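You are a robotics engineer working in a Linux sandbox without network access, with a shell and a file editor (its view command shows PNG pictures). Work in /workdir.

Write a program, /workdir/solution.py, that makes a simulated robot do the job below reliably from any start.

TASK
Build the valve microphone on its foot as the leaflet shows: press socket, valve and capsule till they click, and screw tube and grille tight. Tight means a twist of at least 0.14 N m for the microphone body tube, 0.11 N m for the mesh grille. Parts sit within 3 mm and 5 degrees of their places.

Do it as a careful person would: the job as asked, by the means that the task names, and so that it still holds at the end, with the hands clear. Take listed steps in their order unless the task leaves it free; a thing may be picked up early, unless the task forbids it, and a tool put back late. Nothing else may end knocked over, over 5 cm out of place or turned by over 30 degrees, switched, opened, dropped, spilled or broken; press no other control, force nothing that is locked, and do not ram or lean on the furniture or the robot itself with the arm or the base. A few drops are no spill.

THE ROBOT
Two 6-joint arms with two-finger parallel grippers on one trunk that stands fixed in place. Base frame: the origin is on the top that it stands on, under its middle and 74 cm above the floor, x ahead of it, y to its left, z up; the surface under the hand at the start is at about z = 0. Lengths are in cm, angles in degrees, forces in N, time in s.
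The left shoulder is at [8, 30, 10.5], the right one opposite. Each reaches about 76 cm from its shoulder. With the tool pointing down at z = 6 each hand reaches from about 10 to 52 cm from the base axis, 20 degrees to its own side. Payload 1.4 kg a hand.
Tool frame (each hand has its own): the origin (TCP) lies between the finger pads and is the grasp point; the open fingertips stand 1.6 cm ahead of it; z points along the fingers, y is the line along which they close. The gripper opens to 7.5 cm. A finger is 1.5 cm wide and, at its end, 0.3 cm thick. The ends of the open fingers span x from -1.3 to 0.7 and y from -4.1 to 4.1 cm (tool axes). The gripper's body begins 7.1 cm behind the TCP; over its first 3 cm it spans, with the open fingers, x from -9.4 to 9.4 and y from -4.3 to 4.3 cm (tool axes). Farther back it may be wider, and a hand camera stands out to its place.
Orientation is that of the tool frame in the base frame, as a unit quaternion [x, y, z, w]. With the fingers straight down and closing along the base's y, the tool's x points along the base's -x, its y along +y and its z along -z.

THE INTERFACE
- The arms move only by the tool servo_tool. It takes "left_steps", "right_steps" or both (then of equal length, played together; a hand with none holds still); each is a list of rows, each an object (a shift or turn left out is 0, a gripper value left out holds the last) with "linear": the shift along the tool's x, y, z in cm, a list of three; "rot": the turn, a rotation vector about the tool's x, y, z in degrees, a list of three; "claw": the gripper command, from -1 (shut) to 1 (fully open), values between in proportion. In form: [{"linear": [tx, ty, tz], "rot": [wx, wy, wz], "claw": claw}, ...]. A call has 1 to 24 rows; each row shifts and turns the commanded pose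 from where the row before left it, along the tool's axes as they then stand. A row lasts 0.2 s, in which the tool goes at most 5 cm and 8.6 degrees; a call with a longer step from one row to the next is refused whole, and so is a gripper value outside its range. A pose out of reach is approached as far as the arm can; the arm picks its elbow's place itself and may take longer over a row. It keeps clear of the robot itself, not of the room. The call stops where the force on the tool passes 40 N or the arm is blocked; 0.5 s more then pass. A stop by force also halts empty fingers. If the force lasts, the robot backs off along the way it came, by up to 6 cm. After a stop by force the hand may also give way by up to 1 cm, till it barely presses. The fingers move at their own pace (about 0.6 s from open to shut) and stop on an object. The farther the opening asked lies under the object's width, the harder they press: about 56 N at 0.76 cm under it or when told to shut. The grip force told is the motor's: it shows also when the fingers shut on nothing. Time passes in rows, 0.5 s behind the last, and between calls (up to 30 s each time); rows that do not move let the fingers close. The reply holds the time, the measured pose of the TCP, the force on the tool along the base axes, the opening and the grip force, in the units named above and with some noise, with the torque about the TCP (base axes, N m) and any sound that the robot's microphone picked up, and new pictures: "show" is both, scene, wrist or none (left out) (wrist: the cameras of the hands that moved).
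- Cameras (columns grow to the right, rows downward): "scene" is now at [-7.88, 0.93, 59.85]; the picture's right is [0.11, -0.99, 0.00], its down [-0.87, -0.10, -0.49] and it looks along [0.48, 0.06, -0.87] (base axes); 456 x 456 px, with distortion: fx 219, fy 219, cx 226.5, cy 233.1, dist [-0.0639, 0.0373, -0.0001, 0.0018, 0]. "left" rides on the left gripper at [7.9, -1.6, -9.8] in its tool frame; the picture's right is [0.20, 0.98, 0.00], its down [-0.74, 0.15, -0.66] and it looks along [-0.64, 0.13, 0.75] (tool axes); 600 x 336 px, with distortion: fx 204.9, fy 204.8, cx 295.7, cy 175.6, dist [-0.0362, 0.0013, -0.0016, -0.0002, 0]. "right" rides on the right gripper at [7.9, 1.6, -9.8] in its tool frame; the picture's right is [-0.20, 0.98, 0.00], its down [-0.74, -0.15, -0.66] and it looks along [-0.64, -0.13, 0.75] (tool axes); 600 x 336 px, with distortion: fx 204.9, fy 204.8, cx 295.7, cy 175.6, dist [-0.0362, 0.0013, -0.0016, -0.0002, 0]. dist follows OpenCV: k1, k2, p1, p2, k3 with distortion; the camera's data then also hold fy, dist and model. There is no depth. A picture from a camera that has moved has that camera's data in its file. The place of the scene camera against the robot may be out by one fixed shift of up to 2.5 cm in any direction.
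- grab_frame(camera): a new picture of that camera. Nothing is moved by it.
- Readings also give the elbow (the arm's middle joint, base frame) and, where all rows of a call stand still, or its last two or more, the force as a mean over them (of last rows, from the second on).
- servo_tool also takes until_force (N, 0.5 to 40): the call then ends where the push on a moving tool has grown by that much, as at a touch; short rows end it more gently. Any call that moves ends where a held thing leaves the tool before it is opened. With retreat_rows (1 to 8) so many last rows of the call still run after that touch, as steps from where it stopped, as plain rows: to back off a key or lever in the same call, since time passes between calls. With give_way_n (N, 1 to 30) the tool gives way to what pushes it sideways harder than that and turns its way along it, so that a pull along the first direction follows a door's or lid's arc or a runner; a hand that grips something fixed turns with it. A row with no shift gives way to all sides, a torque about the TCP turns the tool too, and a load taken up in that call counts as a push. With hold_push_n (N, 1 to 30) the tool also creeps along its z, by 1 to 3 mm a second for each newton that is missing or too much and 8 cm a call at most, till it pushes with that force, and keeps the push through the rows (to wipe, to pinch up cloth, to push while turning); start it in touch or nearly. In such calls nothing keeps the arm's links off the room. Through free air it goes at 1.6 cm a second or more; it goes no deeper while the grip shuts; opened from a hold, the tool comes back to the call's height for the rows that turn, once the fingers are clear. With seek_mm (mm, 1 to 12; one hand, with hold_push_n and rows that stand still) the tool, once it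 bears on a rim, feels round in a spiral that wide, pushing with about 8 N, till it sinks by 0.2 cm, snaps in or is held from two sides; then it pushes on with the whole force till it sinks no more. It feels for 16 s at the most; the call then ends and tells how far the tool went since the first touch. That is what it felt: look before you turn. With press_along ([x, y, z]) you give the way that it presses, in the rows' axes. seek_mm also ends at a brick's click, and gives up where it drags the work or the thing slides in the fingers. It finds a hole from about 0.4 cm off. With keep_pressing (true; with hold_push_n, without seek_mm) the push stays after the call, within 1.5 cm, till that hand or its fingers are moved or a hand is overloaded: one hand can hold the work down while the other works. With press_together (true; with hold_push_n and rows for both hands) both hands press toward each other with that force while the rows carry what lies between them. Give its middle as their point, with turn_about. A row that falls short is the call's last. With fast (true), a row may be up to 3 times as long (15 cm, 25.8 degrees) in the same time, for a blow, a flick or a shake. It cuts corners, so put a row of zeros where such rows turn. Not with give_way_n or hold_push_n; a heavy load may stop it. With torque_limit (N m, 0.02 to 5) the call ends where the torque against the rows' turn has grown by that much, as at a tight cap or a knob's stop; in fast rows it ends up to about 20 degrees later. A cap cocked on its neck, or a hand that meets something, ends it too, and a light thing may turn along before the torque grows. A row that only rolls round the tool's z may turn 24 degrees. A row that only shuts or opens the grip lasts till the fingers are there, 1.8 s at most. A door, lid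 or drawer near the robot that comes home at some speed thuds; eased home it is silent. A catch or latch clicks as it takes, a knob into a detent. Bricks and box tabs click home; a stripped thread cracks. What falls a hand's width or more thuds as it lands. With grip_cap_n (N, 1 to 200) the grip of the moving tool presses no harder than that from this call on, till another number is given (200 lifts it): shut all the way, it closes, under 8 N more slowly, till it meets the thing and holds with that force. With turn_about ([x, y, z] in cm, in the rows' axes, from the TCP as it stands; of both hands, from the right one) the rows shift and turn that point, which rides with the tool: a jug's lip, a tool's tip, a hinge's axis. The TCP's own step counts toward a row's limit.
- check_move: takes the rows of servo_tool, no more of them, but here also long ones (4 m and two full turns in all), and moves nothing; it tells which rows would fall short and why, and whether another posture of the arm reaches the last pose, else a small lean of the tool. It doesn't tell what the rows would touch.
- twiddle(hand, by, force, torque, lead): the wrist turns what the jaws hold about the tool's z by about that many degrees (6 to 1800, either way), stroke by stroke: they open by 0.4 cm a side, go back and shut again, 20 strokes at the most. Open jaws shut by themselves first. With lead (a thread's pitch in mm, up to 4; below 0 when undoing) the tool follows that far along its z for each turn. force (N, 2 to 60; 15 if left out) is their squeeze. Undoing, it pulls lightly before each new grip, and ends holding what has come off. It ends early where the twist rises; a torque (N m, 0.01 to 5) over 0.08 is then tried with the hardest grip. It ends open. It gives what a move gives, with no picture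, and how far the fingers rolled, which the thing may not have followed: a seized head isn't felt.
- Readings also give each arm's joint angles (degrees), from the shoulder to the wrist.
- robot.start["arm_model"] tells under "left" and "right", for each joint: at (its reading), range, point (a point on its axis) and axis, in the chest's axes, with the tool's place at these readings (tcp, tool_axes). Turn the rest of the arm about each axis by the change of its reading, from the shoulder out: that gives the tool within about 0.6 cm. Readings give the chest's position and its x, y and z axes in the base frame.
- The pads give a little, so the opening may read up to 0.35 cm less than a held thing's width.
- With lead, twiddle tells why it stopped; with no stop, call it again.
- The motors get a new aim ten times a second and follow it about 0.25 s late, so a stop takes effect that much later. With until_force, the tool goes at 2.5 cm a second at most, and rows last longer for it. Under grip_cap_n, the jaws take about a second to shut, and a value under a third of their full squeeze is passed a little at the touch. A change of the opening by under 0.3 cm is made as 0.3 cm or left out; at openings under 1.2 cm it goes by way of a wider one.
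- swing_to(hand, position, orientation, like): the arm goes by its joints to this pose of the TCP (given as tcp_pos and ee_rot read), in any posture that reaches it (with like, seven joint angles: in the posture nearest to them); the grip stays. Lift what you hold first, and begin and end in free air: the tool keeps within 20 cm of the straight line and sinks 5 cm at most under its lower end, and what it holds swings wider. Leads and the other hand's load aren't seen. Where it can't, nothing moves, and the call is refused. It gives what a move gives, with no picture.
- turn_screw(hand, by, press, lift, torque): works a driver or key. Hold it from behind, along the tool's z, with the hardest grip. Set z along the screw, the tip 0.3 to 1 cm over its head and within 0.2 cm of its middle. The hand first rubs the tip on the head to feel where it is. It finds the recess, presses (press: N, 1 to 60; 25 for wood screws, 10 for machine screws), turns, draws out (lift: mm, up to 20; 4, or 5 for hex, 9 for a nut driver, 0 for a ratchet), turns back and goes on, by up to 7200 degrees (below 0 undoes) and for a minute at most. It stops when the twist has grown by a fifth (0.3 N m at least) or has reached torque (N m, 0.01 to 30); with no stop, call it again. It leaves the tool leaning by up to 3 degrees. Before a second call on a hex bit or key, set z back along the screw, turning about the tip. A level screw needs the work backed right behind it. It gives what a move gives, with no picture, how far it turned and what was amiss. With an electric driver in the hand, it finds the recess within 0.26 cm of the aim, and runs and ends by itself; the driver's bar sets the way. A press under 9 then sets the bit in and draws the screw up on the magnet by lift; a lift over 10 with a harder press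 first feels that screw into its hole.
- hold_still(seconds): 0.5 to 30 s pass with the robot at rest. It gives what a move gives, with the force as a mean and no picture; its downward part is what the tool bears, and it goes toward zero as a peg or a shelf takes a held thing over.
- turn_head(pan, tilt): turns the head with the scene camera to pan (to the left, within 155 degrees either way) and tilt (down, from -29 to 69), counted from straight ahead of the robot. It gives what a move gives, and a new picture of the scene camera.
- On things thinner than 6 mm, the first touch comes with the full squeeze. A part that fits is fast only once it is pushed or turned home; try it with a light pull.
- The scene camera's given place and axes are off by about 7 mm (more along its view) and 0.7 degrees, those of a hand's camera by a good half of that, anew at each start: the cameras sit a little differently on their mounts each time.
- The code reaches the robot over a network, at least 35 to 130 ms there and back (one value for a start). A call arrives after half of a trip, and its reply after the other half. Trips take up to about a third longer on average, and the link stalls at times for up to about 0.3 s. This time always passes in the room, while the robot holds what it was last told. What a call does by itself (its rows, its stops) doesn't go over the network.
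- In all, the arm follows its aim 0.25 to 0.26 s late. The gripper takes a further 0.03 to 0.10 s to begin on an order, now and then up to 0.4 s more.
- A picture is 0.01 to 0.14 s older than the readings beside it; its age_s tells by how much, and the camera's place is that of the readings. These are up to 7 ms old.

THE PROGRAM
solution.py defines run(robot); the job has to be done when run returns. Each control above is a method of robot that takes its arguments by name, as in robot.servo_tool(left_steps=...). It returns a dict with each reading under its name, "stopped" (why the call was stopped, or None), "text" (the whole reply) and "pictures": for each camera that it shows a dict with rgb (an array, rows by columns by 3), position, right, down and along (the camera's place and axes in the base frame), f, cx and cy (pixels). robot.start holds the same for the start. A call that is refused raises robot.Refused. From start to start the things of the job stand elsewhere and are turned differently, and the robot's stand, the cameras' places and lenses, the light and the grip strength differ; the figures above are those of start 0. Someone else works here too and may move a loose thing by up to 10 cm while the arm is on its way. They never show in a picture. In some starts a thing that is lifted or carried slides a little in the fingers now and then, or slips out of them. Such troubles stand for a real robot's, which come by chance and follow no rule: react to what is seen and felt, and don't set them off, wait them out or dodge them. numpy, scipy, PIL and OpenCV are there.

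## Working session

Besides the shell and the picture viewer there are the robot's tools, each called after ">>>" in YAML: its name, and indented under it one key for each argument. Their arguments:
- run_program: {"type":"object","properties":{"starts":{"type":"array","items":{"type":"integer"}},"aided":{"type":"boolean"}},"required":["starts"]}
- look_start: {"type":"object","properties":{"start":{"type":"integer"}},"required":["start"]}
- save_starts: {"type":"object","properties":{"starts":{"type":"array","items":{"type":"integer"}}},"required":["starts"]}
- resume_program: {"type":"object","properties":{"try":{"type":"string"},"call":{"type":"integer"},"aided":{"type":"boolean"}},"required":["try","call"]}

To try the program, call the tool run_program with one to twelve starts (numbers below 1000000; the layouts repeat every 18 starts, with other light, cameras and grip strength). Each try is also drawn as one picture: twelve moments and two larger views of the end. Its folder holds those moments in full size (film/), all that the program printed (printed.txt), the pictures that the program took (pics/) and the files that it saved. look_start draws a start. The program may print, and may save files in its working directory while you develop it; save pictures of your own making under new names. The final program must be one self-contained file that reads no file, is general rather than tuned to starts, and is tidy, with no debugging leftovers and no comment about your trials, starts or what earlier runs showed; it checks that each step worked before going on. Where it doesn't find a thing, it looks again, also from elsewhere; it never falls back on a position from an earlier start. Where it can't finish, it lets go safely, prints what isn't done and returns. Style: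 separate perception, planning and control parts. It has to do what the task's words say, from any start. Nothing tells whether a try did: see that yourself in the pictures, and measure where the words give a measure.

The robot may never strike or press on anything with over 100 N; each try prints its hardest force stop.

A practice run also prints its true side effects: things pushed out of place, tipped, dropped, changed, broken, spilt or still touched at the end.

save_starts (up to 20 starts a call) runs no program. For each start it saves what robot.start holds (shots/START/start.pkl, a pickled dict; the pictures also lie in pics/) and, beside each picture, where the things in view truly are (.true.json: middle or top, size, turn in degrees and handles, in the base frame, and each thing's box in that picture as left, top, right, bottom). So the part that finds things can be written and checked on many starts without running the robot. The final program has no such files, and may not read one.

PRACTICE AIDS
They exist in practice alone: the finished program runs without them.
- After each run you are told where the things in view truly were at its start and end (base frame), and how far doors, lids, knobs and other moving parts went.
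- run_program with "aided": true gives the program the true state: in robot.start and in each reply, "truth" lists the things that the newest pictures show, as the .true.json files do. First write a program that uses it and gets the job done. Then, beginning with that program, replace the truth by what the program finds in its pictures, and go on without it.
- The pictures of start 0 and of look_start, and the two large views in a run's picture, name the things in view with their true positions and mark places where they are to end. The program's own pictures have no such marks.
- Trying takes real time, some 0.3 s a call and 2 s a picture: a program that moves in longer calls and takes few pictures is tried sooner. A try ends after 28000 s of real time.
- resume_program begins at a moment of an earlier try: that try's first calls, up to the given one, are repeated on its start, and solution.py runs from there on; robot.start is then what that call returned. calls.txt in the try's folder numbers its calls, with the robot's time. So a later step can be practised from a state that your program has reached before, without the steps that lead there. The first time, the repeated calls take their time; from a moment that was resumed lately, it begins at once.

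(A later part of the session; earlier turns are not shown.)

```bash
cd /workdir/dev; cat src/c_view.py src/d_arm.py src/e_scene.py
```

```text
# ======================================================================================================
# Perception: fitting known shapes to the edges in pictures
# ======================================================================================================

FIXED = np.zeros((6, 0))


class Guess:
    """A pose in its parent's frame that may be off. Each column of the spread is a twist of one standard deviation."""

    def __init__(self, local, spread=FIXED, parent=None):
        self.start, self.local, self.spread, self.parent = local, local, spread, parent
        self.steps, self.doubt = np.zeros(spread.shape[1]), np.eye(spread.shape[1])

    @property
    def T(self):
        return self.parent.T @ self.local if self.parent else self.local

    @property
    def covariance(self):
        return self.spread @ self.doubt @ self.spread.T

    def chain(self):
        return [self] + (self.parent.chain() if self.parent else [])

    def twists(self):
        return np.kron(np.eye(2), self.parent.T[:3, :3]) @ self.spread if self.parent else self.spread

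    def move_to(self, steps):
        self.steps, self.local = steps, nudged(self.start, self.spread @ steps)


def root_of(covariance):
    values, vectors = np.linalg.eigh(covariance)
    return (vectors * np.sqrt(np.maximum(values, 0)))[:, values > 1e-10]


class View:
    """A picture, its lens, and where its camera was."""

    def __init__(self, picture, guess):
        self.rgb = picture["rgb"]
        self.smooth = cv2.GaussianBlur(self.rgb.astype(np.float32), (0, 0), 0.6)
        self.size = np.array(self.rgb.shape[1::-1])
        self.focal = np.array([picture["f"], picture.get("fy", picture["f"])], float)
        self.centre = np.array([picture["cx"], picture["cy"]], float)
        self.distortion = np.array(picture.get("dist", np.zeros(5)), float)
        self.guess = guess

    @property
    def T(self):
        return self.guess.T

    @property
    def eye(self):
        return self.T[:3, 3]

    def depth(self, points):
        T = self.T
        return (points - T[:3, 3]) @ T[:3, 2]

    def project(self, points):
        T = self.T
        local = (points - T[:3, 3]) @ T[:3, :3]
        depth = np.maximum(local[..., 2], 1e-3)
        x, y = local[..., 0] / depth, local[..., 1] / depth
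        k1, k2, p1, p2, k3 = self.distortion
        square = np.minimum(x * x + y * y, 4.5)
        gain = 1 + square * (k1 + square * (k2 + square * k3))
        bent = [x * gain + 2 * p1 * x * y + p2 * (square + 2 * x * x),
                y * gain + 2 * p2 * x * y + p1 * (square + 2 * y * y)]
        return np.stack(bent, -1) * self.focal + self.centre

    def rays(self, pixels):
        matrix = np.array([[self.focal[0], 0, self.centre[0]], [0, self.focal[1], self.centre[1]], [0, 0, 1]])
        flat = cv2.undistortPointsIter(np.asarray(pixels, float).reshape(-1, 1, 2), matrix, self.distortion,
                                       None, None, (3, 20, 1e-3)).reshape(-1, 2)
        return unit(np.column_stack([flat, np.ones(len(flat))])) @ self.T[:3, :3].T

    def on_plane(self, pixels, height):
        rays = self.rays(pixels)
        return self.eye + rays * ((height - self.eye[2]) / np.minimum(rays[:, 2:], -1e-3))

    def shows(self, points, border=3):
        pixels = self.project(points)
        return (self.depth(points) > 1) & (pixels > border).all(-1) & (pixels < self.size - 1 - border).all(-1)

    def colours(self, pixels):
        grid = pixels.reshape(len(pixels), -1, 2).astype(np.float32)
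        found = cv2.remap(self.smooth, grid, None, cv2.INTER_LINEAR, borderMode=cv2.BORDER_REPLICATE)
        return found.reshape(*pixels.shape[:-1], 3)


def blueness(colours):
    return (colours[..., 2] - colours[..., 0]) / (colours[..., 2] + colours[..., 0] + 10)


def any_step(before, change, after):
    """How plain a step of colour is. A mere change of shade counts less than one of hue."""
    level = (before + after) / 2
    shade = (change * unit(level)).sum(-1)
    return np.sqrt(np.maximum((change * change).sum(-1) - 0.88 * shade ** 2, 0)) / (norm(level) + 30)


def felt_step(before, change, after):
    """How plainly the blue felt gives way to wood."""
    fits = (blueness(before) > blueness(after) + 0.15) & (blueness(before) > -0.05) & (after[..., 0] > before[..., 0])
    return fits * (change[..., 0] - change[..., 2]) / (norm(before + after) / 2 + 30) / 2


class EdgeSearch:
    """The steps of colour found across the edges of one item in one view, up to some pixels to either side."""

    def __init__(self, view, item, points, tangents, weights, reach):
        self.view, self.item, self.points = view, item, points
        self.pixels = view.project(points)
        forward = unit(view.project(points + 0.02 * tangents) - self.pixels)
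        self.normals = forward[:, ::-1] * [-1, 1]
        offsets = np.arange(-reach - 3, reach + 3.1, 0.5)
        lines = self.pixels[:, None] + offsets[:, None] * self.normals[:, None]
        colours = sum(view.colours(lines + k * forward[:, None]) for k in (-1, 0, 1)) / 3
        plain = item.step(colours[:, :-12], colours[:, 7:-5] - colours[:, 5:-7], colours[:, 12:])
        left, middle, right = plain[:, :-2], plain[:, 1:-1], plain[:, 2:]
        peaks = np.where((middle >= left) & (middle > right), middle, 0)
        places = offsets[7:-7] + 0.25 * (left - right) / np.minimum(left - 2 * middle + right, -1e-9)
        best = np.argsort(-peaks, axis=1)[:, :6]
        self.offsets = np.take_along_axis(places, best, 1).clip(-reach, reach)
        excess = np.maximum(np.take_along_axis(peaks, best, 1) - 0.006, 0)
        self.strengths = excess / (excess + 0.025)
        self.weights = weights
        self.slopes = np.stack([((view.project(points + 1e-3 * e) - self.pixels) * self.normals).sum(1) * 1e3
                                for e in np.eye(3)], 1)

    def jacobian(self, guess):
        twist = np.hstack([self.slopes, np.radians(np.cross(self.points - guess.T[:3, 3], self.slopes))])
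        return twist @ guess.twists()

    def matches(self, predicted, blur):
        """For edges expected at these offsets: the offsets of the steps that suit them, and how well they do."""
        suit = self.strengths * np.exp(-0.5 * ((self.offsets - predicted[:, None]) / blur) ** 2)
        total = suit.sum(1)
        return (suit * self.offsets).sum(1) / (total + 1e-9), np.minimum(total, 1)


class Item:
    """A solid at a guessed pose."""

    step = staticmethod(any_step)

    def __init__(self, solid, guess):
        self.solid, self.guess = solid, guess

    @property
    def middle(self):
        return apply(self.guess.T, Z * self.solid.length / 2)

    def edges(self, view):
        T = self.guess.T
        spacing = max(norm(self.middle - view.eye), 6) * 3 / view.focal[0]
        points, tangents, weights = self.solid.edges(apply(inv(T), view.eye), spacing)
        return apply(T, points), tangents @ T[:3, :3].T, weights

    def hides(self, points, eye):
        back = inv(self.guess.T)
        return self.solid.hides(apply(back, points), apply(back, eye))


def search_edges(view, item, blockers, reach):
    points, tangents, weights = item.edges(view)
    seen = view.shows(points)
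    for blocker in blockers:
        if blocker is not item and seen.any():
            seen[seen] = ~blocker.hides(points[seen], view.eye)
    return EdgeSearch(view, item, points[seen], tangents[seen], weights[seen], reach) if seen.sum() > 3 else None


def adjust(sightings, reaches):
    """Moves the guessed poses of views and items till the items' edges lie on steps of colour.

    A sighting is a view, an item and the things that may hide it. Returns each item's support: the mean suit of its
    edges, and how much edge there was to judge by.
    """
    guesses = list({id(g): g for view, item, _ in sightings for g in view.guess.chain() + item.guess.chain()}.values())
    ends = np.cumsum([0] + [len(g.steps) for g in guesses])
    slots = {id(g): slice(a, b) for g, a, b in zip(guesses, ends, ends[1:])}
    support = {item: np.zeros(2) for _, item, _ in sightings}
    for reach in reaches:
        searches = [s for s in (search_edges(*sighting, reach) for sighting in sightings) if s]
        jacobians = []
        for search in searches:
            J = np.zeros((len(search.points), ends[-1]))
            for sign, end in ((1, search.item.guess), (-1, search.view.guess)):
                for guess in end.chain():
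                    J[:, slots[id(guess)]] += sign * search.jacobian(guess)
            jacobians.append(J)
        steps, change = np.concatenate([g.steps for g in guesses]), np.zeros(ends[-1])
        for blur in np.geomspace(reach / 2.2, max(reach / 5, 0.6), 5):
            stiffness, pull = np.eye(ends[-1]), -steps
            for search, J in zip(searches, jacobians):
                target, suit = search.matches(J @ change, blur)
                weighted = J.T * (search.weights * suit / (suit + 0.25) / (1 + 1.6 * blur * blur))
                stiffness, pull = stiffness + weighted @ J, pull + weighted @ target
            change = np.linalg.solve(stiffness, pull)
        doubt = np.linalg.inv(stiffness)
        for guess in guesses:
            slot = slots[id(guess)]
            guess.move_to((steps + change)[slot])
            guess.doubt = doubt[slot, slot]
    for search, J in zip(searches, jacobians):
        support[search.item] += [search.weights @ search.matches(J @ change, 0.7)[1], search.weights.sum()]
    return {item: (total / max(amount, 1), amount) for item, (total, amount) in support.items()}


class Felt:
    """The outline of the kit board's blue top."""

    step = staticmethod(felt_step)

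    def __init__(self, guess):
        self.guess = guess
        corners = np.array([[-1, -1, 0], [1, -1, 0], [1, 1, 0], [-1, 1, 0], [-1, -1, 0]]) * FELT_HALF + Z * BOARD_TOP
        sides = [(a, b, int(norm(b - a) / 0.4)) for a, b in zip(corners, corners[1:])]
        self.points = np.vstack([a + (b - a) * (np.arange(n)[:, None] + 0.5) / n for a, b, n in sides])
        self.tangents = np.vstack([np.tile(unit(b - a), (n, 1)) for a, b, n in sides])

    def edges(self, view):
        points, tangents = apply(self.guess.T, self.points), self.tangents @ self.guess.T[:3, :3].T
        lengths = norm(view.project(points + 0.4 * tangents) - view.project(points))
        return points, tangents, np.minimum(lengths / 3, 1.5)



class Fingers:
    """A gripper as its own camera sees it."""

    step = staticmethod(any_step)

    def __init__(self, guess, width):
        self.guess, self.width = guess, width
        shift = [0, width / 2, 0]
        self.hulls = [Convex((FINGER_POINTS[chosen] + shift) * [1, side, 1]) for side in (1, -1)
                      for chosen in (FINGER_POINTS[:, 2] >= -1.2, FINGER_POINTS[:, 2] <= -1.2)]
        self.hulls.append(box([-9.4, -6.5, -10], [1.0, 6.5, -6.4]))

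    def edges(self, view):
        points, tangents = [], []
        for side in (1, -1):
            wire = (FINGER_OUTLINE + [0, self.width / 2, 0]) * [1, side, 1]
            for a, b in zip(wire, wire[1:]):
                count = max(int(norm(b - a) / 0.2), 2)
                points += [a + (b - a) * (k + 0.5) / count for k in range(count)]
                tangents += [unit(b - a)] * count
        T = self.guess.T
        return apply(T, points), np.array(tangents) @ T[:3, :3].T, np.ones(len(points))

    def hides(self, points, eye):
        back = inv(self.guess.T)
        return np.any([hull.hides(apply(back, points), apply(back, eye)) for hull in self.hulls], axis=0)
# ======================================================================================================
# Planning: the arms' reach
# ======================================================================================================

MIDDLE_POSTURE = np.array([0.0, 0, 105, 60, 90, 0])
BACKLASH = np.array([0.19, 0.04, 0.02, 0.05, 0.1, 0.11])


class Arm:
    """One arm's joints and links. Its errors (joint zeros, joint gains, base pose, tool pose) are learnt from looks."""

    def __init__(self, model, chest):
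        self.real = [i for i, axis in enumerate(model["axis"]) if norm(axis) > 0.5]
        self.home = np.array(model["at"])[self.real]
        self.limits = np.array(model["range"])[self.real]
        self.limits[1:5] = self.limits[1:5].clip([[-26], [-180], [-180], [15]], [[180], [144], [180], [165]])
        self.points = np.array(model["point"])[self.real] + chest
        self.axes = unit(np.array(model["axis"])[self.real])
        self.tool = pose(np.array(model["tcp"]) + chest, nearest_rotation(np.array(model["tool_axes"]).T))
        self.side = np.sign(self.points[0, 1])
        self.base = self.points[0] * [1, 1, 0]
        self._cross = np.array([cross_matrix(axis) for axis in self.axes])
        shoulder, elbow, wrist, knuckle = self.points[1:5]
        outward = unit(wrist - elbow)
        links = [(1, shoulder + s * (elbow - shoulder), 4.5) for s in np.linspace(0.5, 1, 4)]
        links += [(2, elbow + s * (wrist - elbow) + 2.5 * (1 - s) * np.cross(outward, Y), 5.5 - 1.5 * s)
                  for s in np.linspace(0, 1, 7)]
        links += [(3, (wrist + knuckle) / 2 + [2, 0, 0], 3.2), (3, knuckle + [1.5, 0, 0], 3.5)]
        self._links = [np.array(column) for column in zip(*links)]
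        self.set_errors(np.zeros(24))
        root = np.diag(np.r_[0.4, 0.4, 0.4, 2.8, 1.8, 2.8, [0.002] * 6, [0.4] * 3, [0.55] * 3, [0.1] * 3, [0.3] * 3])
        root[12:15, :6] = -self.jacobians(self.home)[1][0, :3] @ root[:6, :6]
        self.covariance = root @ root.T

    def set_errors(self, errors):
        self.errors = errors
        self._base_error = nudged(pose(self.base), errors[12:18]) @ pose(-self.base)
        self._tool = self.tool @ nudged(np.eye(4), errors[18:])

    def error_twists(self, q):
        """The tool's twist for a unit of each error."""
        tools, J = self.jacobians(q)
        base = np.eye(6)
        base[:3, 3:] = -np.radians(cross_matrix(tools[0, :3, 3] - self.base))
        return np.hstack([J[0], J[0] * (q - MIDDLE_POSTURE), base, np.kron(np.eye(2), tools[0, :3, :3])])

    def _motions(self, q):
        """For each posture and joint, the motion of what follows that joint from the home posture."""
        q = np.atleast_2d(q)
        angles = np.radians(q + self.errors[:6] + self.errors[6:12] * (q - MIDDLE_POSTURE) - self.home)[..., None, None]
        R = np.eye(3) + np.sin(angles) * self._cross + (1 - np.cos(angles)) * (self._cross @ self._cross)
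        T = np.tile(np.eye(4), (len(R), 6, 1, 1))
        T[..., :3, :3] = R
        T[..., :3, 3] = self.points - np.einsum("njab,jb->nja", R, self.points)
        T[:, 0] = self._base_error @ T[:, 0]
        for joint in range(1, 6):
            T[:, joint] = T[:, joint - 1] @ T[:, joint]
        return T

    def forward(self, q):
        tools = self._motions(q)[:, 5] @ self._tool
        return tools if np.ndim(q) > 1 else tools[0]

    def jacobians(self, q):
        """The tool's poses and their twists for a degree of each joint."""
        T = self._motions(q)
        tools = T[:, 5] @ self._tool
        axes = np.einsum("njab,jb->nja", T[..., :3, :3], self.axes)
        points = np.einsum("njab,jb->nja", T[..., :3, :3], self.points) + T[..., :3, 3]
        linear = np.radians(np.cross(axes, tools[:, None, :3, 3] - points))
        return tools, np.concatenate([linear, axes], -1).transpose(0, 2, 1)

    def inverse(self, targets, seed=None):
        """Postures for a stack of tool poses, and the least room to a joint limit (negative if out of reach)."""
        targets = np.asarray(targets).reshape(-1, 4, 4)
        q = np.array(np.broadcast_to(self._seed(targets) if seed is None else seed, (len(targets), 6)))
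        scale, misses = np.array([1, 1, 1, 0.25, 0.25, 0.25]), np.ones(len(q))
        for _ in range(30):
            busy = np.flatnonzero(misses > 1e-3)
            if not len(busy):
                break
            tools, J = self.jacobians(q[busy])
            turn = rotvec(targets[busy, :3, :3] @ tools[:, :3, :3].transpose(0, 2, 1))
            error = np.hstack([targets[busy, :3, 3] - tools[:, :3, 3], turn]) * scale
            misses[busy] = np.abs(error).max(1)
            J = J * scale[:, None]
            Jt = J.transpose(0, 2, 1)
            step = np.linalg.solve(Jt @ J + 2e-4 * np.eye(6), Jt @ error[..., None])[..., 0]
            q[busy] += step * np.minimum(1, 25 / np.abs(step).max(1, keepdims=True).clip(1e-9))
            q[:, 5] = (q[:, 5] + 180) % 360 - 180
            q[:, :5] = q[:, :5].clip(self.limits[:5, 0] - 12, self.limits[:5, 1] + 12)
        return q, np.where(misses < 0.02, self.room(q), -90.0)

    def _seed(self, targets):
        q = np.tile([0.0, 10, 95, 60, 90, 0], (len(targets), 1))
        wrists = targets[:, :3, 3] - 4.4 * targets[:, :3, 0] - 16 * targets[:, :3, 2] - self.base
        q[:, 0] = np.degrees(np.arctan2(wrists[:, 1], wrists[:, 0])) * self.axes[0, 2]
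        return q

    def room(self, q):
        return np.minimum(q - self.limits[:, 0], self.limits[:, 1] - q).min(-1)

    def balls(self, q):
        """Balls that cover the links and the gripper's body: middles for each posture, and radii."""
        joints, middles, radii = self._links
        T = self._motions(q)
        links = np.einsum("nkab,kb->nka", T[:, joints, :3, :3], middles) + T[..., :3, 3][:, joints]
        body = np.vstack([HAND_BALLS, CAMERA_BALL * [1, self.side, 1, 1]])
        return np.concatenate([links, carried(T[:, 5] @ self._tool, body[:, :3])], 1), np.r_[radii, body[:, 3]]


def carried(poses, points):
    """The points as each of the poses carries them."""
    return points @ poses[:, :3, :3].transpose(0, 2, 1) + poses[:, None, :3, 3]


def finger_points(width):
    finger = FINGER_POINTS + [0, width / 2, 0]
    return np.vstack([finger, finger * [1, -1, 1]])
# ======================================================================================================
# Perception: where the board, the parts and the hands are
# ======================================================================================================

LEAFLET = Convex([(x, y, z) for y in (-27, 33) for x, z in ((13.2, 0), (22.8, 27), (60, 27), (60, 0))])
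BESIDE_BOARD = box([-13, 34.5, 0], [25, 70, 9])
UNSEEN_PARTS = box([-19, -35, 0], [14, 35, 12])


def camera_pose(picture):
    axes = np.column_stack([picture["right"], picture["down"], picture["along"]])
    return pose(picture["position"], nearest_rotation(axes))


class Shot:
    """A picture, and how the hands stood when it was taken."""

    def __init__(self, camera, picture, hands):
        self.picture = picture
        self.hand = next((hand for hand in hands if hand.name == camera), None)
        self.stances = {hand: (hand.posture, hand.width) for hand in hands}


class Part:
    """A part of the kit. Its pose is kept in the frame of its bearer: a hand, the foot, or else the scene."""

    def __init__(self, name):
        self.name, self.solid = name, SOLIDS[name]
        self.local = self.bearer = self.covariance = self.unrest = None

    @property
    def T(self):
        return self.bearer.T @ self.local if self.bearer else self.local

    @property
    def middle(self):
        return apply(self.T, Z * self.solid.length / 2)

    def spread(self, local, sigmas):
        """Twists of so much along and about the bearer's axes, turning about the part's middle."""
        twists = np.eye(6)
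        twists[:3, 3:] = np.radians(cross_matrix(local[:3, 2] * self.solid.length / 2))
        return twists * sigmas

    def put(self, local, bearer, doubt, unrest):
        """Sets the pose, how far off it may be, and how far it may change from one look to the next."""
        self.local, self.bearer = local, bearer
        self.covariance, self.unrest = (s @ s.T for s in (self.spread(local, doubt), self.spread(local, unrest)))

    def cylinders(self):
        T = self.T
        return [(apply(T, Z * low), T[:3, 2], radius, high - low) for radius, low, high in self.solid.bulk]


class Scene:
    """What is known of the work place. Its frame is fixed to the board as the head's camera first shows it."""

    def __init__(self, hands):
        self.hands = hands
        self.parts = {name: Part(name) for name in SOLIDS}
        self.board, self.origin, self.head_error = pose(), np.zeros(3), np.zeros(6)
        self.fixtures = [LEAFLET, BESIDE_BOARD, UNSEEN_PARTS]

    def standing(self):
        """The parts whose place is known and that are in no hand."""
        return [part for part in self.parts.values() if part.local is not None and part.bearer not in self.hands]

    def find_board(self, shot):
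        camera = Guess(camera_pose(shot.picture), np.diag([0.05, 0.05, 1.6, 0.7, 0.7, 0.05]))
        view = self._view(shot, camera)
        xs, ys = np.arange(0, 60, 0.5), np.arange(-55, 65, 0.5)
        ground = np.stack([*np.meshgrid(xs, ys, indexing="ij"), np.full((len(xs), len(ys)), BOARD_TOP)], -1)
        hue = blueness(view.colours(view.project(ground)))
        hidden = np.any([thing.hides(ground.reshape(-1, 3), view.eye) for thing in view.blockers], axis=0)
        votes = np.tanh(10 * (hue - 0.04)) * (view.shows(ground) & ~hidden.reshape(hue.shape))
        tried = []
        for yaw in range(-16, 17, 2):
            patch = np.stack([*np.mgrid[-20:20.1:0.5, -38:38.1:0.5]], -1) @ rot([0, 0, yaw])[:2, :2]
            sums = cv2.filter2D(votes, -1, (np.abs(patch) < FELT_HALF[:2]).all(-1).astype(float),
                                borderType=cv2.BORDER_CONSTANT)
            tried.append((sums.max(), yaw, ground.reshape(-1, 3)[sums.argmax()] * [1, 1, 0]))
        score, yaw, middle = max(tried, key=lambda entry: entry[0])
        felt = Felt(Guess(pose(middle, rot([0, 0, yaw])), np.diag([2.0, 2, 0, 0, 0, 3])))
        support = adjust([(view, felt, view.blockers)], (14, 8, 4, 2))[felt][0]
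        self.board, self.head_error = felt.guess.T, camera.spread @ camera.steps
        return support > 0.25

    def calibrate(self, shots):
        """Learns where each hand's camera sits from its fingers, then each arm's errors from the felt's outline."""
        for hand in self.hands:
            own = [shot for shot in shots if shot.hand is hand]
            self._find_mount(hand, own)
            hand.arm.covariance[12:18, 12:18] += np.diag([1.6, 1.6, 0, 0, 0, 0.9]) ** 2
            for shot in own:
                self.locate(shot)
        shifts = [hand.arm.forward(hand.arm.home) - hand.motors.forward(hand.arm.home) for hand in self.hands]
        self.origin = np.mean(shifts, axis=0)[:3, 3] * [1, 1, 0]

    @staticmethod
    def _find_mount(hand, shots):
        spread = np.kron(np.eye(2), hand.mount[:3, :3]) @ np.diag([0.25, 0.25, 0.5, 0.25, 0.25, 0.25])
        tried = []
        for start in ((0, 0, 0), (0, 0, 1.5), (0, 0, -1.5), (0, 1.5, 0), (0, -1.5, 0), (1.5, 0, 0), (-1.5, 0, 0)):
            mount = Guess(hand.mount, spread)
            mount.move_to(np.r_[start, 0, 0, 0])
            sightings = [(View(shot.picture, mount), Fingers(Guess(pose()), shot.stances[hand][1]), []) for shot in shots]
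            tried.append((sum(suit for suit, _ in adjust(sightings, (14, 8, 4, 2)).values()), mount.T))
        hand.mount = max(tried, key=lambda entry: entry[0])[1]

    def _view(self, shot, camera):
        """The view of a shot, with the robot's own parts as what may hide things."""
        view = View(shot.picture, camera)
        view.blockers = []
        for hand, (posture, width) in shot.stances.items():
            if hand is shot.hand:
                view.blockers.append(Fingers(camera.parent, width))
            else:
                middles, radii = hand.arm.balls(posture)
                fingers = apply(hand.arm.forward(posture), finger_points(width)[::3])
                view.blockers.append(Balls(np.vstack([middles[0], fingers]), np.r_[radii, 0 * fingers[:, 0]] + 1.0))
        return view

    def view(self, shot, drift=0.1):
        """The view of a shot as the arm's errors, or the head's, are known now. The joints may have drifted since."""
        hand = shot.hand
        if hand is None:
            camera = nudged(camera_pose(shot.picture), self.head_error)
            return self._view(shot, Guess(camera, np.diag([3, 3, 3, 3, 3, 3]) * drift))
        posture = shot.stances[hand][0]
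        root = root_of(hand.arm.covariance + np.diag(np.r_[[drift] * 6, [0] * 12, [drift / 5] * 3, [0] * 3]) ** 2)
        tool = Guess(hand.arm.forward(posture), hand.arm.error_twists(posture) @ root)
        tool.root = root
        return self._view(shot, Guess(hand.mount, FIXED, tool))

    def landmarks(self):
        return [Felt(Guess(self.board)), Item(RING, Guess(self.board @ pose(RING_PLACE)))]

    def locate(self, shot):
        """Learns the arm's errors from the felt's outline alone, starting from several guesses."""
        tried, rng = [], np.random.default_rng(0)
        for attempt in range(8):
            view, felt = self.view(shot), Felt(Guess(self.board))
            tool = view.guess.parent
            doubt = np.sqrt(np.trace(tool.covariance[3:, 3:]))
            tool.move_to(rng.normal(size=len(tool.steps)) * (attempt > 0))
            suit, amount = adjust([(view, felt, view.blockers)], (40, 25, 14, 8, 4, 2) if doubt > 1.5 else (14, 8, 4, 2))[felt]
            tried.append((suit * amount - tool.steps @ tool.steps, tool))
            if suit > 0.5 and amount > 100:
                break
        score, tool = max(tried, key=lambda entry: entry[0])
        if score > 25:
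            self._learn(shot.hand.arm, tool)
        return score

    @staticmethod
    def _learn(arm, tool):
        arm.set_errors(arm.errors + tool.root @ tool.steps)
        arm.covariance = tool.root @ tool.doubt @ tool.root.T

    def _stage(self, shot, leave_out):
        """The view of a shot and an item for each part whose place is known."""
        view, items = self.view(shot), {}
        guesses = {hand: Guess(hand.arm.forward(posture), np.diag([0.2, 0.2, 0.2, 0.6, 0.6, 0.6]))
                   for hand, (posture, _) in shot.stances.items()}
        guesses.update({shot.hand: view.guess.parent, None: None})
        for part in self.parts.values():
            if part.local is not None and part not in leave_out and part.bearer not in leave_out:
                guesses[part] = Guess(part.local, root_of(part.covariance + part.unrest), guesses[part.bearer])
                items[part] = Item(part.solid, guesses[part])
        return view, items

    def look(self, shot):
        """Corrects the arm's errors and the parts' poses by one picture. Returns the parts that it finds missing."""
        missing = []
        while True:
            view, items = self._stage(shot, missing)
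            blockers = view.blockers + list(items.values())
            support = adjust([(view, item, blockers) for item in self.landmarks() + list(items.values())], (8, 4, 2, 2))
            absent = [part for part, item in items.items() if support[item][1] > 25 and support[item][0] < 0.2]
            if not absent:
                break
            missing += absent
        if shot.hand:
            self._learn(shot.hand.arm, view.guess.parent)
        for part, item in items.items():
            part.local, part.covariance = item.guess.local, item.guess.covariance
        self.last = view, items, support
        return missing
```

```bash
cd /workdir/dev; cat src/f_plan.py src/f_plan2.py src/g_hand.py src/h_job.py
```

```text
# ======================================================================================================
# Planning: clearance and paths
# ======================================================================================================

PARKED = np.array([-35.0, -12, 90, 75, 90, 0])


class Room:
    """What one hand has to keep clear of, with its fingers at some opening and with what it carries."""

    def __init__(self, scene, hand, width, load=None, leave_out=(), other_arm=True):
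        self.arm, self.scene = hand.arm, scene
        self.points = finger_points(width) if load is None else np.vstack([finger_points(width), load])
        self.cylinders = [cylinder for part in scene.standing() if part not in leave_out for cylinder in part.cylinders()]
        self.cylinders.append((apply(scene.board, RING_PLACE), Z, RING.radius, RING.length))
        self.cylinders.append((scene.origin, Z, 6.5, 70))
        other = hand.other
        posture = other.posture if other_arm else PARKED
        middles, radii = other.arm.balls(posture)
        fingers = apply(other.arm.forward(posture), finger_points(other.width)[::3])
        self.other_arm = Balls(np.vstack([middles[0], fingers]), np.r_[radii, np.ones(len(fingers))] + 1.5)

    def _distance(self, points):
        on_board = apply(inv(self.scene.board), points)
        distances = [points[..., 2], box_distance(on_board, pose(), BOARD_HALF + Z * BOARD_TOP)]
        distances += [fixture.distance(on_board) for fixture in self.scene.fixtures]
        distances += [cylinder_distance(points, *cylinder) for cylinder in self.cylinders]
        return np.min(distances, axis=0)

    def clearance(self, postures):
        """For each posture, the least gap of the fingers and the load, or of the rest less an allowance."""
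        postures = np.atleast_2d(postures)
        points = carried(self.arm.forward(postures), self.points)
        middles, radii = self.arm.balls(postures)
        own_base = cylinder_distance(middles[:, 11:], self.arm.base, Z, 6.0, 15.0) - radii[11:]
        bulk = np.minimum(self._distance(middles), self.other_arm.distance(middles)) - radii
        fine = np.minimum(self._distance(points).min(1), self.other_arm.distance(points[:, ::3]).min(1))
        return np.minimum(fine, np.minimum(bulk.min(1), own_base.min(1)) - 0.6)

    def passable(self, start, end, margin):
        """Whether the straight way between two postures keeps the margin, or at least that of its ends."""
        line = np.linspace(start, end, int(np.abs(end - start).max() / 2) + 3)
        if len(line) > 12 and self.clearance(line[3:-3:4]).min() < -3:
            return False
        gaps = self.clearance(line)
        steps = np.arange(len(line))
        return bool((gaps >= np.minimum(margin, np.minimum(gaps[0] + 0.1 * steps, gaps[-1] + 0.1 * steps[::-1]) - 0.15)).all())

    def route(self, start, goal, rng, margin=1.8):
        """Postures from start to goal with a free straight way between each two, or None."""
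        if self.passable(start, goal, margin):
            return [start, goal]
        trees = [[start]], [[goal]]
        for attempt in range(260):
            grown, met = trees[attempt % 2], trees[1 - attempt % 2]
            way = grown[rng.integers(len(grown)) if attempt > 30 else 0]
            spread = min(3 + attempt / 6, 22) * np.array([1, 0.7, 0.7, 1.2, 1, 1.5])
            step = rng.uniform(0, 0.4) * (met[0][0] - way[-1]) + rng.normal(0, spread) + rng.uniform() * np.array([0, -12, -22, 0, 0, 0])
            via = np.clip(way[-1] + step, self.arm.limits[:, 0] + 3, self.arm.limits[:, 1] - 3)
            if self.clearance(via)[0] < margin or not self.passable(way[-1], via, margin):
                continue
            grown.append(way + [via])
            for rest in [met[0]] + sorted(met[1:], key=lambda other: norm(other[-1] - via))[:3]:
                if self.passable(via, rest[-1], margin):
                    joined = grown[-1] + rest[::-1]
                    return self._shortened(joined[::-1] if attempt % 2 else joined, margin)
        return None

    def _shortened(self, way, margin):
        for skip in range(len(way) - 1, 1, -1):
            for first in range(len(way) - skip):
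                if self.passable(way[first], way[first + skip], margin):
                    return self._shortened(way[:first + 1] + way[first + skip:], margin)
        return way


def pointing(yaw, pitch):
    """The tool turned from straight down so that its camera looks toward the yaw, its fingers pitched that way."""
    return rot([0, 0, yaw]) @ rot([0, -pitch, 0]) @ DOWN


def choose_viewpoint(hand, room, spots, wanted, rng):
    """The posture whose camera best shows the spots that are still wanted, and how well it shows each of them."""
    postures = rng.uniform([-50, -25, 50, 20, 55, -110], [85, 30, 140, 86, 125, 110], (3000, 6))
    tools = hand.arm.forward(postures)
    seen = carried(np.linalg.inv(tools @ hand.mount), spots)
    framed = (np.abs(seen[..., :2]) < seen[..., 2:] * [1.25, 0.72]).all(-1)
    rays = spots - (tools @ hand.mount)[:, None, :3, 3]
    shown = framed * np.minimum(24 / norm(rays), 1) ** 2 * np.minimum(-1.3 * unit(rays)[..., 2], 1)
    ranked = np.argsort(-shown @ wanted)[:1000]
    ranked = ranked[room.clearance(postures[ranked]) > 2.2][:40]
    if not len(ranked):
        return None, np.zeros(len(spots))
    fingers = Fingers(Guess(pose()), hand.width)
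    shown = shown[ranked] * [~fingers.hides(apply(inv(T), spots), hand.mount[:3, 3]) for T in tools[ranked]]
    best = np.argmax(shown @ wanted)
    return postures[ranked[best]], shown[best]
# ======================================================================================================
# Planning: grasps
# ======================================================================================================

# seat: height of the part's underside over the foot's when it is home; above: where it is clear of what is built;
# hold: where on its axis it is held when it stands and when it lies; width and grip: the fingers' opening and force.
Fit = collections.namedtuple("Fit", "seat above hold width grip")
FITS = {
    "transformer": Fit(3.17, 4.1, (2.15, 1.9), 2.56, 30),
    "socket": Fit(5.22, 5.97, (1.15, 0.7), 3.5, 40),
    "valve": Fit(6.3, 7.0, (3.2, 2.8), 2.0, 30),
    "tube": Fit(2.84, 11.7, (7.5, 5.8), 4.64, 40),
    "capsule": Fit(12.25, 13.2, (1.95, 1.5), 3.24, 40),
    "grille": Fit(12.38, 14.6, (2.4, 2.2), 4.66, 40),
    "foam": Fit(12.4, 17.2, (3.5, 3.0), 5.76, 8),
}
APPROACH = 4.5
SPINS = np.array([pose(rotation=rot([0, 0, angle])) for angle in range(0, 360, 10)])

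Transfer = collections.namedtuple("Transfer", "score hand grasp approach arrival goal")


def is_lying(T):
    return bool(abs(T[2, 2]) < 0.6)


def opening_for(part):
    return min(FITS[part.name].width + 2.0, FULL_OPENING)


def grasp_of(part, pitch, lying):
    """The part's pose in the tool, with the fingers pitched so much from its axis."""
    fit = FITS[part.name]
    depth = max(1.6 - fit.width / 4, 0.4) if lying else 0.9
    R = pointing(0, pitch).T
    return pose(Z * depth - R[:, 2] * fit.hold[lying], R)


def load_points(part, grasp):
    """Points round the part's bulk, in the tool's axes."""
    ring = np.array([heading(angle) for angle in range(0, 360, 45)])
    return apply(grasp, np.vstack([ring * radius + Z * height for radius, low, high in part.solid.bulk
                                   for height in np.linspace(low, high, int((high - low) / 2.5) + 2)]))


def rated(room, tools, lift):
    """Rates tool poses by reach and clearance, as they are and lifted. Also gives the lifted postures."""
    good = np.flatnonzero(tools[:, 2, 2] < -0.15)
    postures, reach, gaps = np.zeros((len(tools), 6)), np.full(len(tools), 20.0), np.ones(len(tools))
    for raised in (False, True):
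        if len(good):
            postures[good], spare = room.arm.inverse(pose(Z * lift * raised) @ tools[good], postures[good] if raised else None)
            reach[good] = np.minimum(reach[good], spare)
            good = good[spare > 2]
        if len(good):
            gaps[good] = np.minimum(gaps[good], room.clearance(postures[good]))
            good = good[gaps[good] > 0.12]
    scores = np.full(len(tools), -np.inf)
    scores[good] = -4 / reach[good] - 0.15 / gaps[good] - 0.3 * (postures[good, 5] / 110) ** 2
    return scores, postures


def level_hold(tools, lying):
    """Whether each tool comes from above, its fingers side by side if the part lies."""
    return (tools[:, 2, 2] < -0.5) & (np.abs(tools[:, 2, 1]) < (0.18 if lying else 1))


def rate_putting(scene, hand, part, grasp, goal, lift):
    room = Room(scene, hand, FITS[part.name].width + 1.0, leave_out=[part], other_arm=False)
    tools = goal @ SPINS @ inv(grasp)
    scores, arrivals = rated(room, tools[level_hold(tools, True)] if is_lying(goal) else tools, lift)
    if not len(scores):
        return -np.inf, None
    pitch = np.degrees(np.arctan2(-grasp[0, 2], -grasp[2, 2]))
    awkward = 0 if is_lying(goal) else ((pitch - 12) / 70) ** 2 + (pitch < -10)
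    return scores.max() - awkward, arrivals[scores.argmax()]


def plan_transfer(scene, part, goal, lift, hands):
    """The best way for one hand to take the part and bring it, from so much above, to the goal pose."""
    found, lying = [], is_lying(part.T)
    for hand, pitch in itertools.product(hands, range(-144, 145, 8)):
        held = grasp_of(part, pitch, lying) @ SPINS
        held = held[level_hold(part.T @ np.linalg.inv(held), lying)]
        if len(held):
            room = Room(scene, hand, opening_for(part), leave_out=[part], other_arm=False)
            scores, approaches = rated(room, part.T @ np.linalg.inv(held), APPROACH)
            best = scores.argmax()
            if scores[best] > -np.inf:
                score, arrival = rate_putting(scene, hand, part, held[best], goal, lift)
                found.append(Transfer(scores[best] + score, hand, held[best], approaches[best], arrival, goal))
    return max((plan for plan in found if plan.score > -np.inf), key=lambda plan: plan.score, default=None)


def resting_places(scene, part, lying):
    """Poses for the part on the board, well clear of the other things, with how clear they are."""
    spots = apply(scene.board, [(x, y, BOARD_TOP) for x in np.arange(-8, 8.1, 2) for y in np.arange(-28, 28.1, 2.0)])
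    radius, length = part.solid.radius, part.solid.length
    if lying:
        places = np.array([along(spot + Z * radius - heading(yaw) * length / 2, heading(yaw))
                           for spot in spots for yaw in range(0, 360, 20)])
    else:
        places = np.array([pose(spot) for spot in spots])
    core = carried(places, np.linspace(0 * Z, length * Z, 5))
    cylinders = Room(scene, scene.hands[0], 0, leave_out=[part]).cylinders
    gaps = np.min([cylinder_distance(core, *cylinder).min(1) for cylinder in cylinders], axis=0) - radius
    gaps = np.minimum(gaps, (FELT_HALF[:2] - np.abs(apply(inv(scene.board), core)[..., :2])).min((1, 2)) - 0.5)
    return places[gaps > 1.5], gaps[gaps > 1.5]


def plan_relay(scene, part, goal, lift, hands):
    """A transfer that lays the part down again where it can be taken well for the goal, scored as that second take."""
    lying = part.name == "valve" or (is_lying(part.T) and part.name == "tube") or part.T[2, 2] < -0.6
    places, gaps = resting_places(scene, part, lying)
    options = []
    for hand, pitch in itertools.product(hands, (48, 56, 64) if lying else (16, 32)):
        grasp = grasp_of(part, pitch, lying)
        score, _ = rate_putting(scene, hand, part, grasp, goal, lift)
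        if score > -np.inf and len(places):
            turns = [np.arctan2(-T[2, 1], -T[2, 0]) if lying else np.arctan2(*(T[:3, 3] - hand.arm.base)[1::-1]) for T in places]
            spins = np.array([pose(rotation=rot([0, 0, np.degrees(turn)])) for turn in turns])
            room = Room(scene, hand, opening_for(part), leave_out=[part], other_arm=False)
            scores, _ = rated(room, places @ spins @ inv(grasp), APPROACH)
            options += zip(score + scores, -2 / gaps.clip(0, 5) - 0.01 * norm(places[:, :3, 3] - part.T[:3, 3]), places)
    tried = []
    for score, _, place in sorted((option for option in options if option[0] > -np.inf), key=lambda o: -o[0] - o[1]):
        if len(tried) < 12 and all(norm(difference(place, other) / [5, 5, 5, 30, 30, 30]) > 1 for other in tried):
            tried.append(place)
            plan = plan_transfer(scene, part, place, APPROACH, hands)
            if plan and plan.score > -2.2 - 0.2 * len(tried):
                return plan._replace(score=score)
    return None


def aligned(tool, held, position, axis):
    """The tool's pose, turned as little as may be, that puts the held part at the position and along the axis."""
    T = tool @ held
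    return pose(position, rot(turn_between(T[:3, 2], axis)) @ T[:3, :3]) @ inv(held)


Stroke = collections.namedtuple("Stroke", "score hand grasp turn approach")


def plan_stroke(scene, part, hands):
    """The best hold from above for turning a part on the foot clockwise, and how far one stroke can go."""
    found = []
    for hand, pitch in itertools.product(hands, range(0, 41, 8)):
        held = grasp_of(part, pitch, False) @ SPINS
        room = Room(scene, hand, opening_for(part), leave_out=[part], other_arm=False)
        scores, postures = rated(room, part.T @ np.linalg.inv(held), 0.5)
        joined = np.abs(np.roll(postures, -1, 0) - postures).max(1) < 25
        for first, count in itertools.product(range(len(held)), (4, 6, 9, 12)):
            span = (first + np.arange(count + 1)) % len(held)
            if joined[span[:-1]].all():
                score = scores[span].min() + count / 8 - pitch / 25
                found.append(Stroke(score, hand, held[first], 10 * count, postures[first]))
    return max((plan for plan in found if plan.score > -np.inf), key=lambda plan: plan.score, default=None)
# ======================================================================================================
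# Control: the two hands
# ======================================================================================================

FULL_OPENING = 7.5
REST = {"linear": [0, 0, 0]}
STIFFNESS = np.array([80.0, 80, 80, 10, 10, 10])
SHOULDER = 1


class Trouble(Exception):
    """A step did not work out."""


class Body:
    """The robot and its latest reply."""

    def __init__(self, robot):
        self.robot, self.reply, self.clicks = robot, robot.start, 0
        self.left, self.right = self.hands = [Hand(self, name) for name in ("left", "right")]
        self.left.other, self.right.other = self.right, self.left

    def call(self, control, **arguments):
        try:
            self.reply = getattr(self.robot, control)(**arguments)
        except self.robot.Refused as refusal:
            raise Trouble(f"the robot refused a call: {refusal}")
        self.clicks += any(line.startswith("heard") and ("snap" in line or "click" in line)
                           for line in self.reply["text"].splitlines())
        for hand in self.hands:
            hand.read(self.reply)
        return self.reply

    def shoot(self, camera):
        hand = next((hand for hand in self.hands if hand.name == camera), None)
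        reply = hand.servo([REST], show="wrist") if hand else self.left.servo([REST], show="scene")
        return Shot(camera, reply["pictures"][camera], self.hands)


class Lag:
    """How far each joint stays behind its command: a sag, and friction against the way it last turned."""

    def __init__(self):
        self.values = np.column_stack([np.zeros(6), [0.4, 0.8, 0.75, 0.55, 0.55, 0.6]])
        self.covariance = np.tile(np.diag([0.3, 0.1]) ** 2, (6, 1, 1))

    def expected(self, ways):
        return self.values[:, 0] + ways * self.values[:, 1]

    def doubt(self, sag):
        self.covariance[:, 0, 0] += np.square(sag)

    def learn(self, ways, lags):
        """Takes in the lags of the joints that have turned; a way of 0 says that one has not."""
        rows = np.column_stack([np.abs(ways), ways])
        spread = np.einsum("jab,jb->ja", self.covariance, rows)
        gains = spread / ((spread * rows).sum(1, keepdims=True) + 0.16 ** 2)
        self.values += gains * (lags - self.expected(ways))[:, None]
        self.covariance -= gains[:, :, None] * spread[:, None, :]


class Hand:
    """Moves one arm. It keeps track of its command, of the joints' lag and of where they stand in their play."""

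    def __init__(self, body, name):
        start = body.robot.start
        self.body, self.name, self.other = body, name, None
        self.arm, self.motors = (Arm(start["arm_model"][name], np.array(start["chest position"])) for _ in range(2))
        self.q, self.play, self.lag = None, np.zeros(6), Lag()
        self.read(start)
        self.command = self.q
        self.mount = inv(self.motors.forward(self.q)) @ camera_pose(start["pictures"][name])

    def read(self, reply):
        told = pose(reply[self.name + "_tcp_pos"], Rotation.from_quat(reply[self.name + "_ee_rot"]).as_matrix())
        angles = np.array(reply[self.name + "_joint angles"])[self.arm.real]
        tools, J = self.motors.jacobians(angles)
        weighted = J[0].T * [25, 25, 25, 0.5, 0.5, 0.5]
        q = angles + np.linalg.solve(weighted @ J[0] + np.eye(6), weighted @ difference(told, tools[0]))
        if self.q is not None:
            self.play = np.clip(self.play + q - self.q, -BACKLASH, BACKLASH)
        self.q, self.width = q, reply[self.name + "_width"]
        self.force, self.torque = np.array(reply[self.name + "_wrist_force"]), np.array(reply[self.name + "_torque"])

    @property
    def posture(self):
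        return self.q - self.play

    @property
    def T(self):
        return self.arm.forward(self.posture)

    def servo(self, rows, **options):
        return self.body.call("servo_tool", **{self.name + "_steps": rows}, **options)

    def send(self, aims):
        """Sends the command through these joint angles, one set a row, and lets the arm settle."""
        tools = self.motors.forward(np.vstack([self.command, aims]))
        steps = [inv(a) @ b for a, b in zip(tools, tools[1:])]
        rows = [{"linear": step[:3, 3].tolist(), "rot": rotvec(step[:3, :3]).tolist()} for step in steps]
        stopped = self.servo(rows + [REST])["stopped"]
        self.command = aims[-1]
        if stopped:
            self.command = self.q + self.lag.expected(0)
            self.lag.doubt(1.0)
            raise Trouble(f"the {self.name} arm was stopped: {stopped}")

    def follow(self, postures, free=True):
        """Runs through the postures, each joint led by its lag and play. Only in free air is the lag learnt."""
        aim, reached, ways = self.command, self.posture, np.zeros(6)
        for first in range(0, len(postures), 23):
            aims, before = [], self.q
            for posture in postures[first:first + 23]:
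                turning = np.abs(posture - reached) > 0.1
                ways, reached = np.where(turning, np.sign(posture - reached), ways), np.where(turning, posture, reached)
                aim = np.where(turning, posture + ways * BACKLASH + self.lag.expected(ways), aim)
                aims.append(aim)
            self.send(aims)
            self.lag.doubt(0.03 + min(0.006 * np.abs(self.q - before).sum(), 0.3))
        if free:
            self.lag.learn(ways * (np.abs(self.q - before) > 0.1), self.command - self.q)

    def travel(self, way):
        """Goes along straight lines between postures, easing into and out of each."""
        for start, end in zip(way, way[1:]):
            tools = self.arm.forward(np.linspace(start, end, 9))
            turn = sum(norm(difference(b, a)[3:]) for a, b in zip(tools, tools[1:]))
            length = norm(np.diff(tools[:, :3, 3], axis=0)).sum()
            count = int(max(length / 2.4, turn / 4.8, np.abs(end - start).max() / 5)) + 4
            pace = np.cumsum(np.minimum(np.minimum(np.arange(count) + 1, count - np.arange(count)), 3))
            self.follow(start + (end - start) * pace[:, None] / pace[-1])

    def postures_for(self, targets):
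        postures, reach = self.arm.inverse(targets, self.posture)
        if reach.min() < -0.5:
            raise Trouble(f"the {self.name} hand cannot reach")
        return postures

    def glide(self, target, tolerance=0.15, tries=4, free=True):
        """Moves the tool straight to the target and corrects until its fingertips are within the tolerance."""
        for _ in range(tries):
            T = self.T
            twist = difference(target, T)
            if norm(twist[:3]) + 0.04 * norm(twist[3:]) < tolerance:
                break
            count = int(max(norm(twist[:3]) / 0.6, norm(twist[3:]) / 2.5)) + 1
            self.follow(self.postures_for([nudged(T, twist * (k + 1) / count) for k in range(count)]), free)

    def _rates(self, point):
        """How a point that rides with the tool moves, and the tool turns, for a degree of each joint."""
        tools, J = self.arm.jacobians(self.posture)
        return J[0, :3] + np.cross(np.radians(J[0, 3:].T), point - tools[0, :3, 3]).T, J[0, 3:]

    def drop_by(self, point, depth, free=True):
        """Lowers a point that rides with the tool by the shoulder alone, so that the other joints stay where they stick."""
        turn = -depth / self._rates(point)[0][2, SHOULDER]
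        self.follow(self.posture + np.outer([0.5, 1], np.eye(6)[SHOULDER] * turn), free)

    def miss(self, point, goal):
        """How far the point would pass beside the goal, were it lowered by the shoulder alone."""
        fall = self._rates(point)[0][:, SHOULDER]
        return (goal - point - fall * (goal - point)[2] / fall[2])[:2]

    def aim(self, held, goal, gap, tolerance):
        """Brings the underside of a held part the gap above the goal, on the way that drop_by takes to it.

        A joint that slips lands a little at random, so few are turned at a time, till the result is good.
        """
        for attempt in range(12):
            part = self.T @ held
            point, (moves, turns) = part[:3, 3], self._rates(part[:3, 3])
            miss, height = self.miss(point, goal), point[2] - goal[2]
            if norm(miss) < tolerance * (1 + attempt / 12) and gap / 2 < height < 2 * gap:
                return
            sideways = moves[:2] - np.outer(moves[:2, SHOULDER], moves[2] / moves[2, SHOULDER])
            tilts = turns[:2] - np.outer(turns[:2, SHOULDER], moves[2] / moves[2, SHOULDER])
            effect, wanted = np.vstack([sideways, 0.035 * tilts]), np.r_[miss, 0.035 * turn_between(part[:3, 2], Z)[:2]]
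            options = []
            for joints in itertools.chain(*(itertools.combinations((0, 2, 3, 4, 5), count) for count in (1, 2))):
                steps = np.zeros(6)
                steps[list(joints)] = np.linalg.lstsq(effect[:, joints], wanted, rcond=None)[0].clip(-3, 3)
                scatter = sum(((0.13 + BACKLASH[joint] / 3) * norm(sideways[:, joint])) ** 2 for joint in joints)
                options.append((norm(wanted - effect @ steps) ** 2 + scatter / 3, steps))
            steps = min(options, key=lambda option: option[0])[1] * (norm(miss) >= tolerance)
            rise = gap - height - moves[2] @ steps
            steps[SHOULDER] = rise / moves[2, SHOULDER] * (abs(rise) > gap / 3)
            run_up = (np.abs(steps) < 0.35) * np.sign(steps) * 0.45 * np.where(moves[2] * steps > 0, 1, -1)
            run_up[SHOULDER] = 0
            self.follow(self.posture + np.array([steps + run_up] * 2 + [steps] * 2))

    def lean(self, target, force, point):
        """Holds the tool at the target while it presses with the force at the point, by winding up its joints."""
        posture = self.postures_for(target)[0]
        moves, _ = self._rates(point)
        torques = np.degrees(moves).T @ force / 100
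        ways = np.tanh(np.degrees(torques / STIFFNESS) + posture - self.posture)
        aim = posture + self.play + self.lag.expected(ways) + np.degrees(torques / STIFFNESS)
        count = int(np.abs(aim - self.command).max() / 2) + 2
        self.send(np.linspace(self.command, aim, count + 1)[1:])

    def relax(self):
        """Takes the strain out of the joints."""
        self.lean(self.T, 0 * Z, self.T[:3, 3])

    def set_opening(self, width, force=200):
        self.servo([{"claw": float(np.clip(2 * width / FULL_OPENING - 1, -1, 1))}, REST], grip_cap_n=force)

    def shut(self, force):
        self.servo([{"claw": -1}] + [REST] * 3, grip_cap_n=force)
        self.lag.doubt(np.array([0, 0.2, 0.2, 0.5, 0.4, 0.2]))
class Job:
    def __init__(self, robot):
        self.body = Body(robot)
        self.hands = self.body.hands
        self.scene = Scene(self.hands)
        self.rng = np.random.default_rng(0)

    def go(self, hand, posture, room):
        way = room.route(hand.posture, posture, self.rng)
        if way is None:
            raise Trouble(f"the {hand.name} arm finds no free way")
        hand.travel(way)

    def park(self, hand):
        if np.abs(hand.posture - PARKED).max() > 3:
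            self.go(hand, PARKED, Room(self.scene, hand, hand.width))

    def survey(self):
        shots = [Shot(name, picture, self.hands) for name, picture in self.body.reply["pictures"].items()]
        self.scene.find_board(next(shot for shot in shots if shot.hand is None))
        for hand in self.hands:
            hand.travel([hand.posture, np.array([0, -10, 92, 80, 90, 0])])
        spots = apply(self.scene.board, [(x, y, 2.5) for x in range(-18, 13, 2) for y in range(-34, 35, 2)])
        wanted = np.ones(len(spots))
        for hand in self.hands:
            self.park(hand.other)
            for _ in range(3):
                room = Room(self.scene, hand, hand.width)
                posture, shown = choose_viewpoint(hand, room, spots, wanted, self.rng)
                self.go(hand, posture, room)
                shots.append(self.body.shoot(hand.name))
                wanted *= 1 - 0.8 * shown
        self.park(hand)
        shots.append(self.body.shoot("scene"))
        self.scene.calibrate(shots)
        return shots

    def look(self, hand, *needed):
        missing = self.scene.look(self.body.shoot(hand.name))
        for part in needed:
            if part in missing:
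                raise Trouble(f"the {part.name} is not where it was")

    def room(self, hand):
        held = [part for part in self.scene.parts.values() if part.bearer is hand]
        return Room(self.scene, hand, hand.width, load_points(held[0], held[0].local) if held else None)

    def take(self, part, plan):
        hand, fit = plan.hand, FITS[part.name]
        self.park(hand.other)
        hand.set_opening(opening_for(part))
        self.go(hand, plan.approach, self.room(hand))
        for height in (APPROACH, 1.5, 0):
            self.look(hand, part)
            hand.glide(shifted(part.T @ inv(plan.grasp), Z * height), 0.1 + 0.04 * height)
        self.look(hand, part)
        hand.shut(fit.grip)
        held = inv(hand.T) @ part.T
        contact = apply(held, Z * fit.hold[is_lying(part.T)])
        held = shifted(turned_about(held, contact, turn_between(held[:3, 2], held[:3, 2] * [1, 0, 1])), -Y * contact[1])
        part.put(held, hand, [0.15, 0.03, 0.15, 0.5, 3, 0.5], [0.05, 0.01, 0.05, 0.1, 0.7, 0.1])
        hand.glide(shifted(hand.T, Z * APPROACH), 0.5)
        self.look(hand, part)

    def hover(self, hand, part, place, height, tolerance):
        hand.glide(aligned(hand.T, part.local, place[:3, 3] + Z * height, place[:3, 2]), tolerance)

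    def let_go(self, hand, part):
        hand.set_opening(min(hand.width + 1.4, FULL_OPENING))

    def back_off(self, hand):
        T = hand.T
        hand.glide(shifted(T, APPROACH * unit(Z * 0.3 - T[:3, 2])), 0.8)

    def lay_down(self, part, plan):
        hand = plan.hand
        self.go(hand, plan.arrival, self.room(hand))
        for height in (1.2, 0.05):
            self.look(hand, part)
            self.hover(hand, part, plan.goal, height, 0.12)
        self.let_go(hand, part)
        lying = is_lying(plan.goal)
        part.put(plan.goal, None, [0.3, 0.3, 0.03, 0.3, 0.3, 3 * lying], [0.1, 0.1, 0, 0, 0, lying])
        self.back_off(hand)
```

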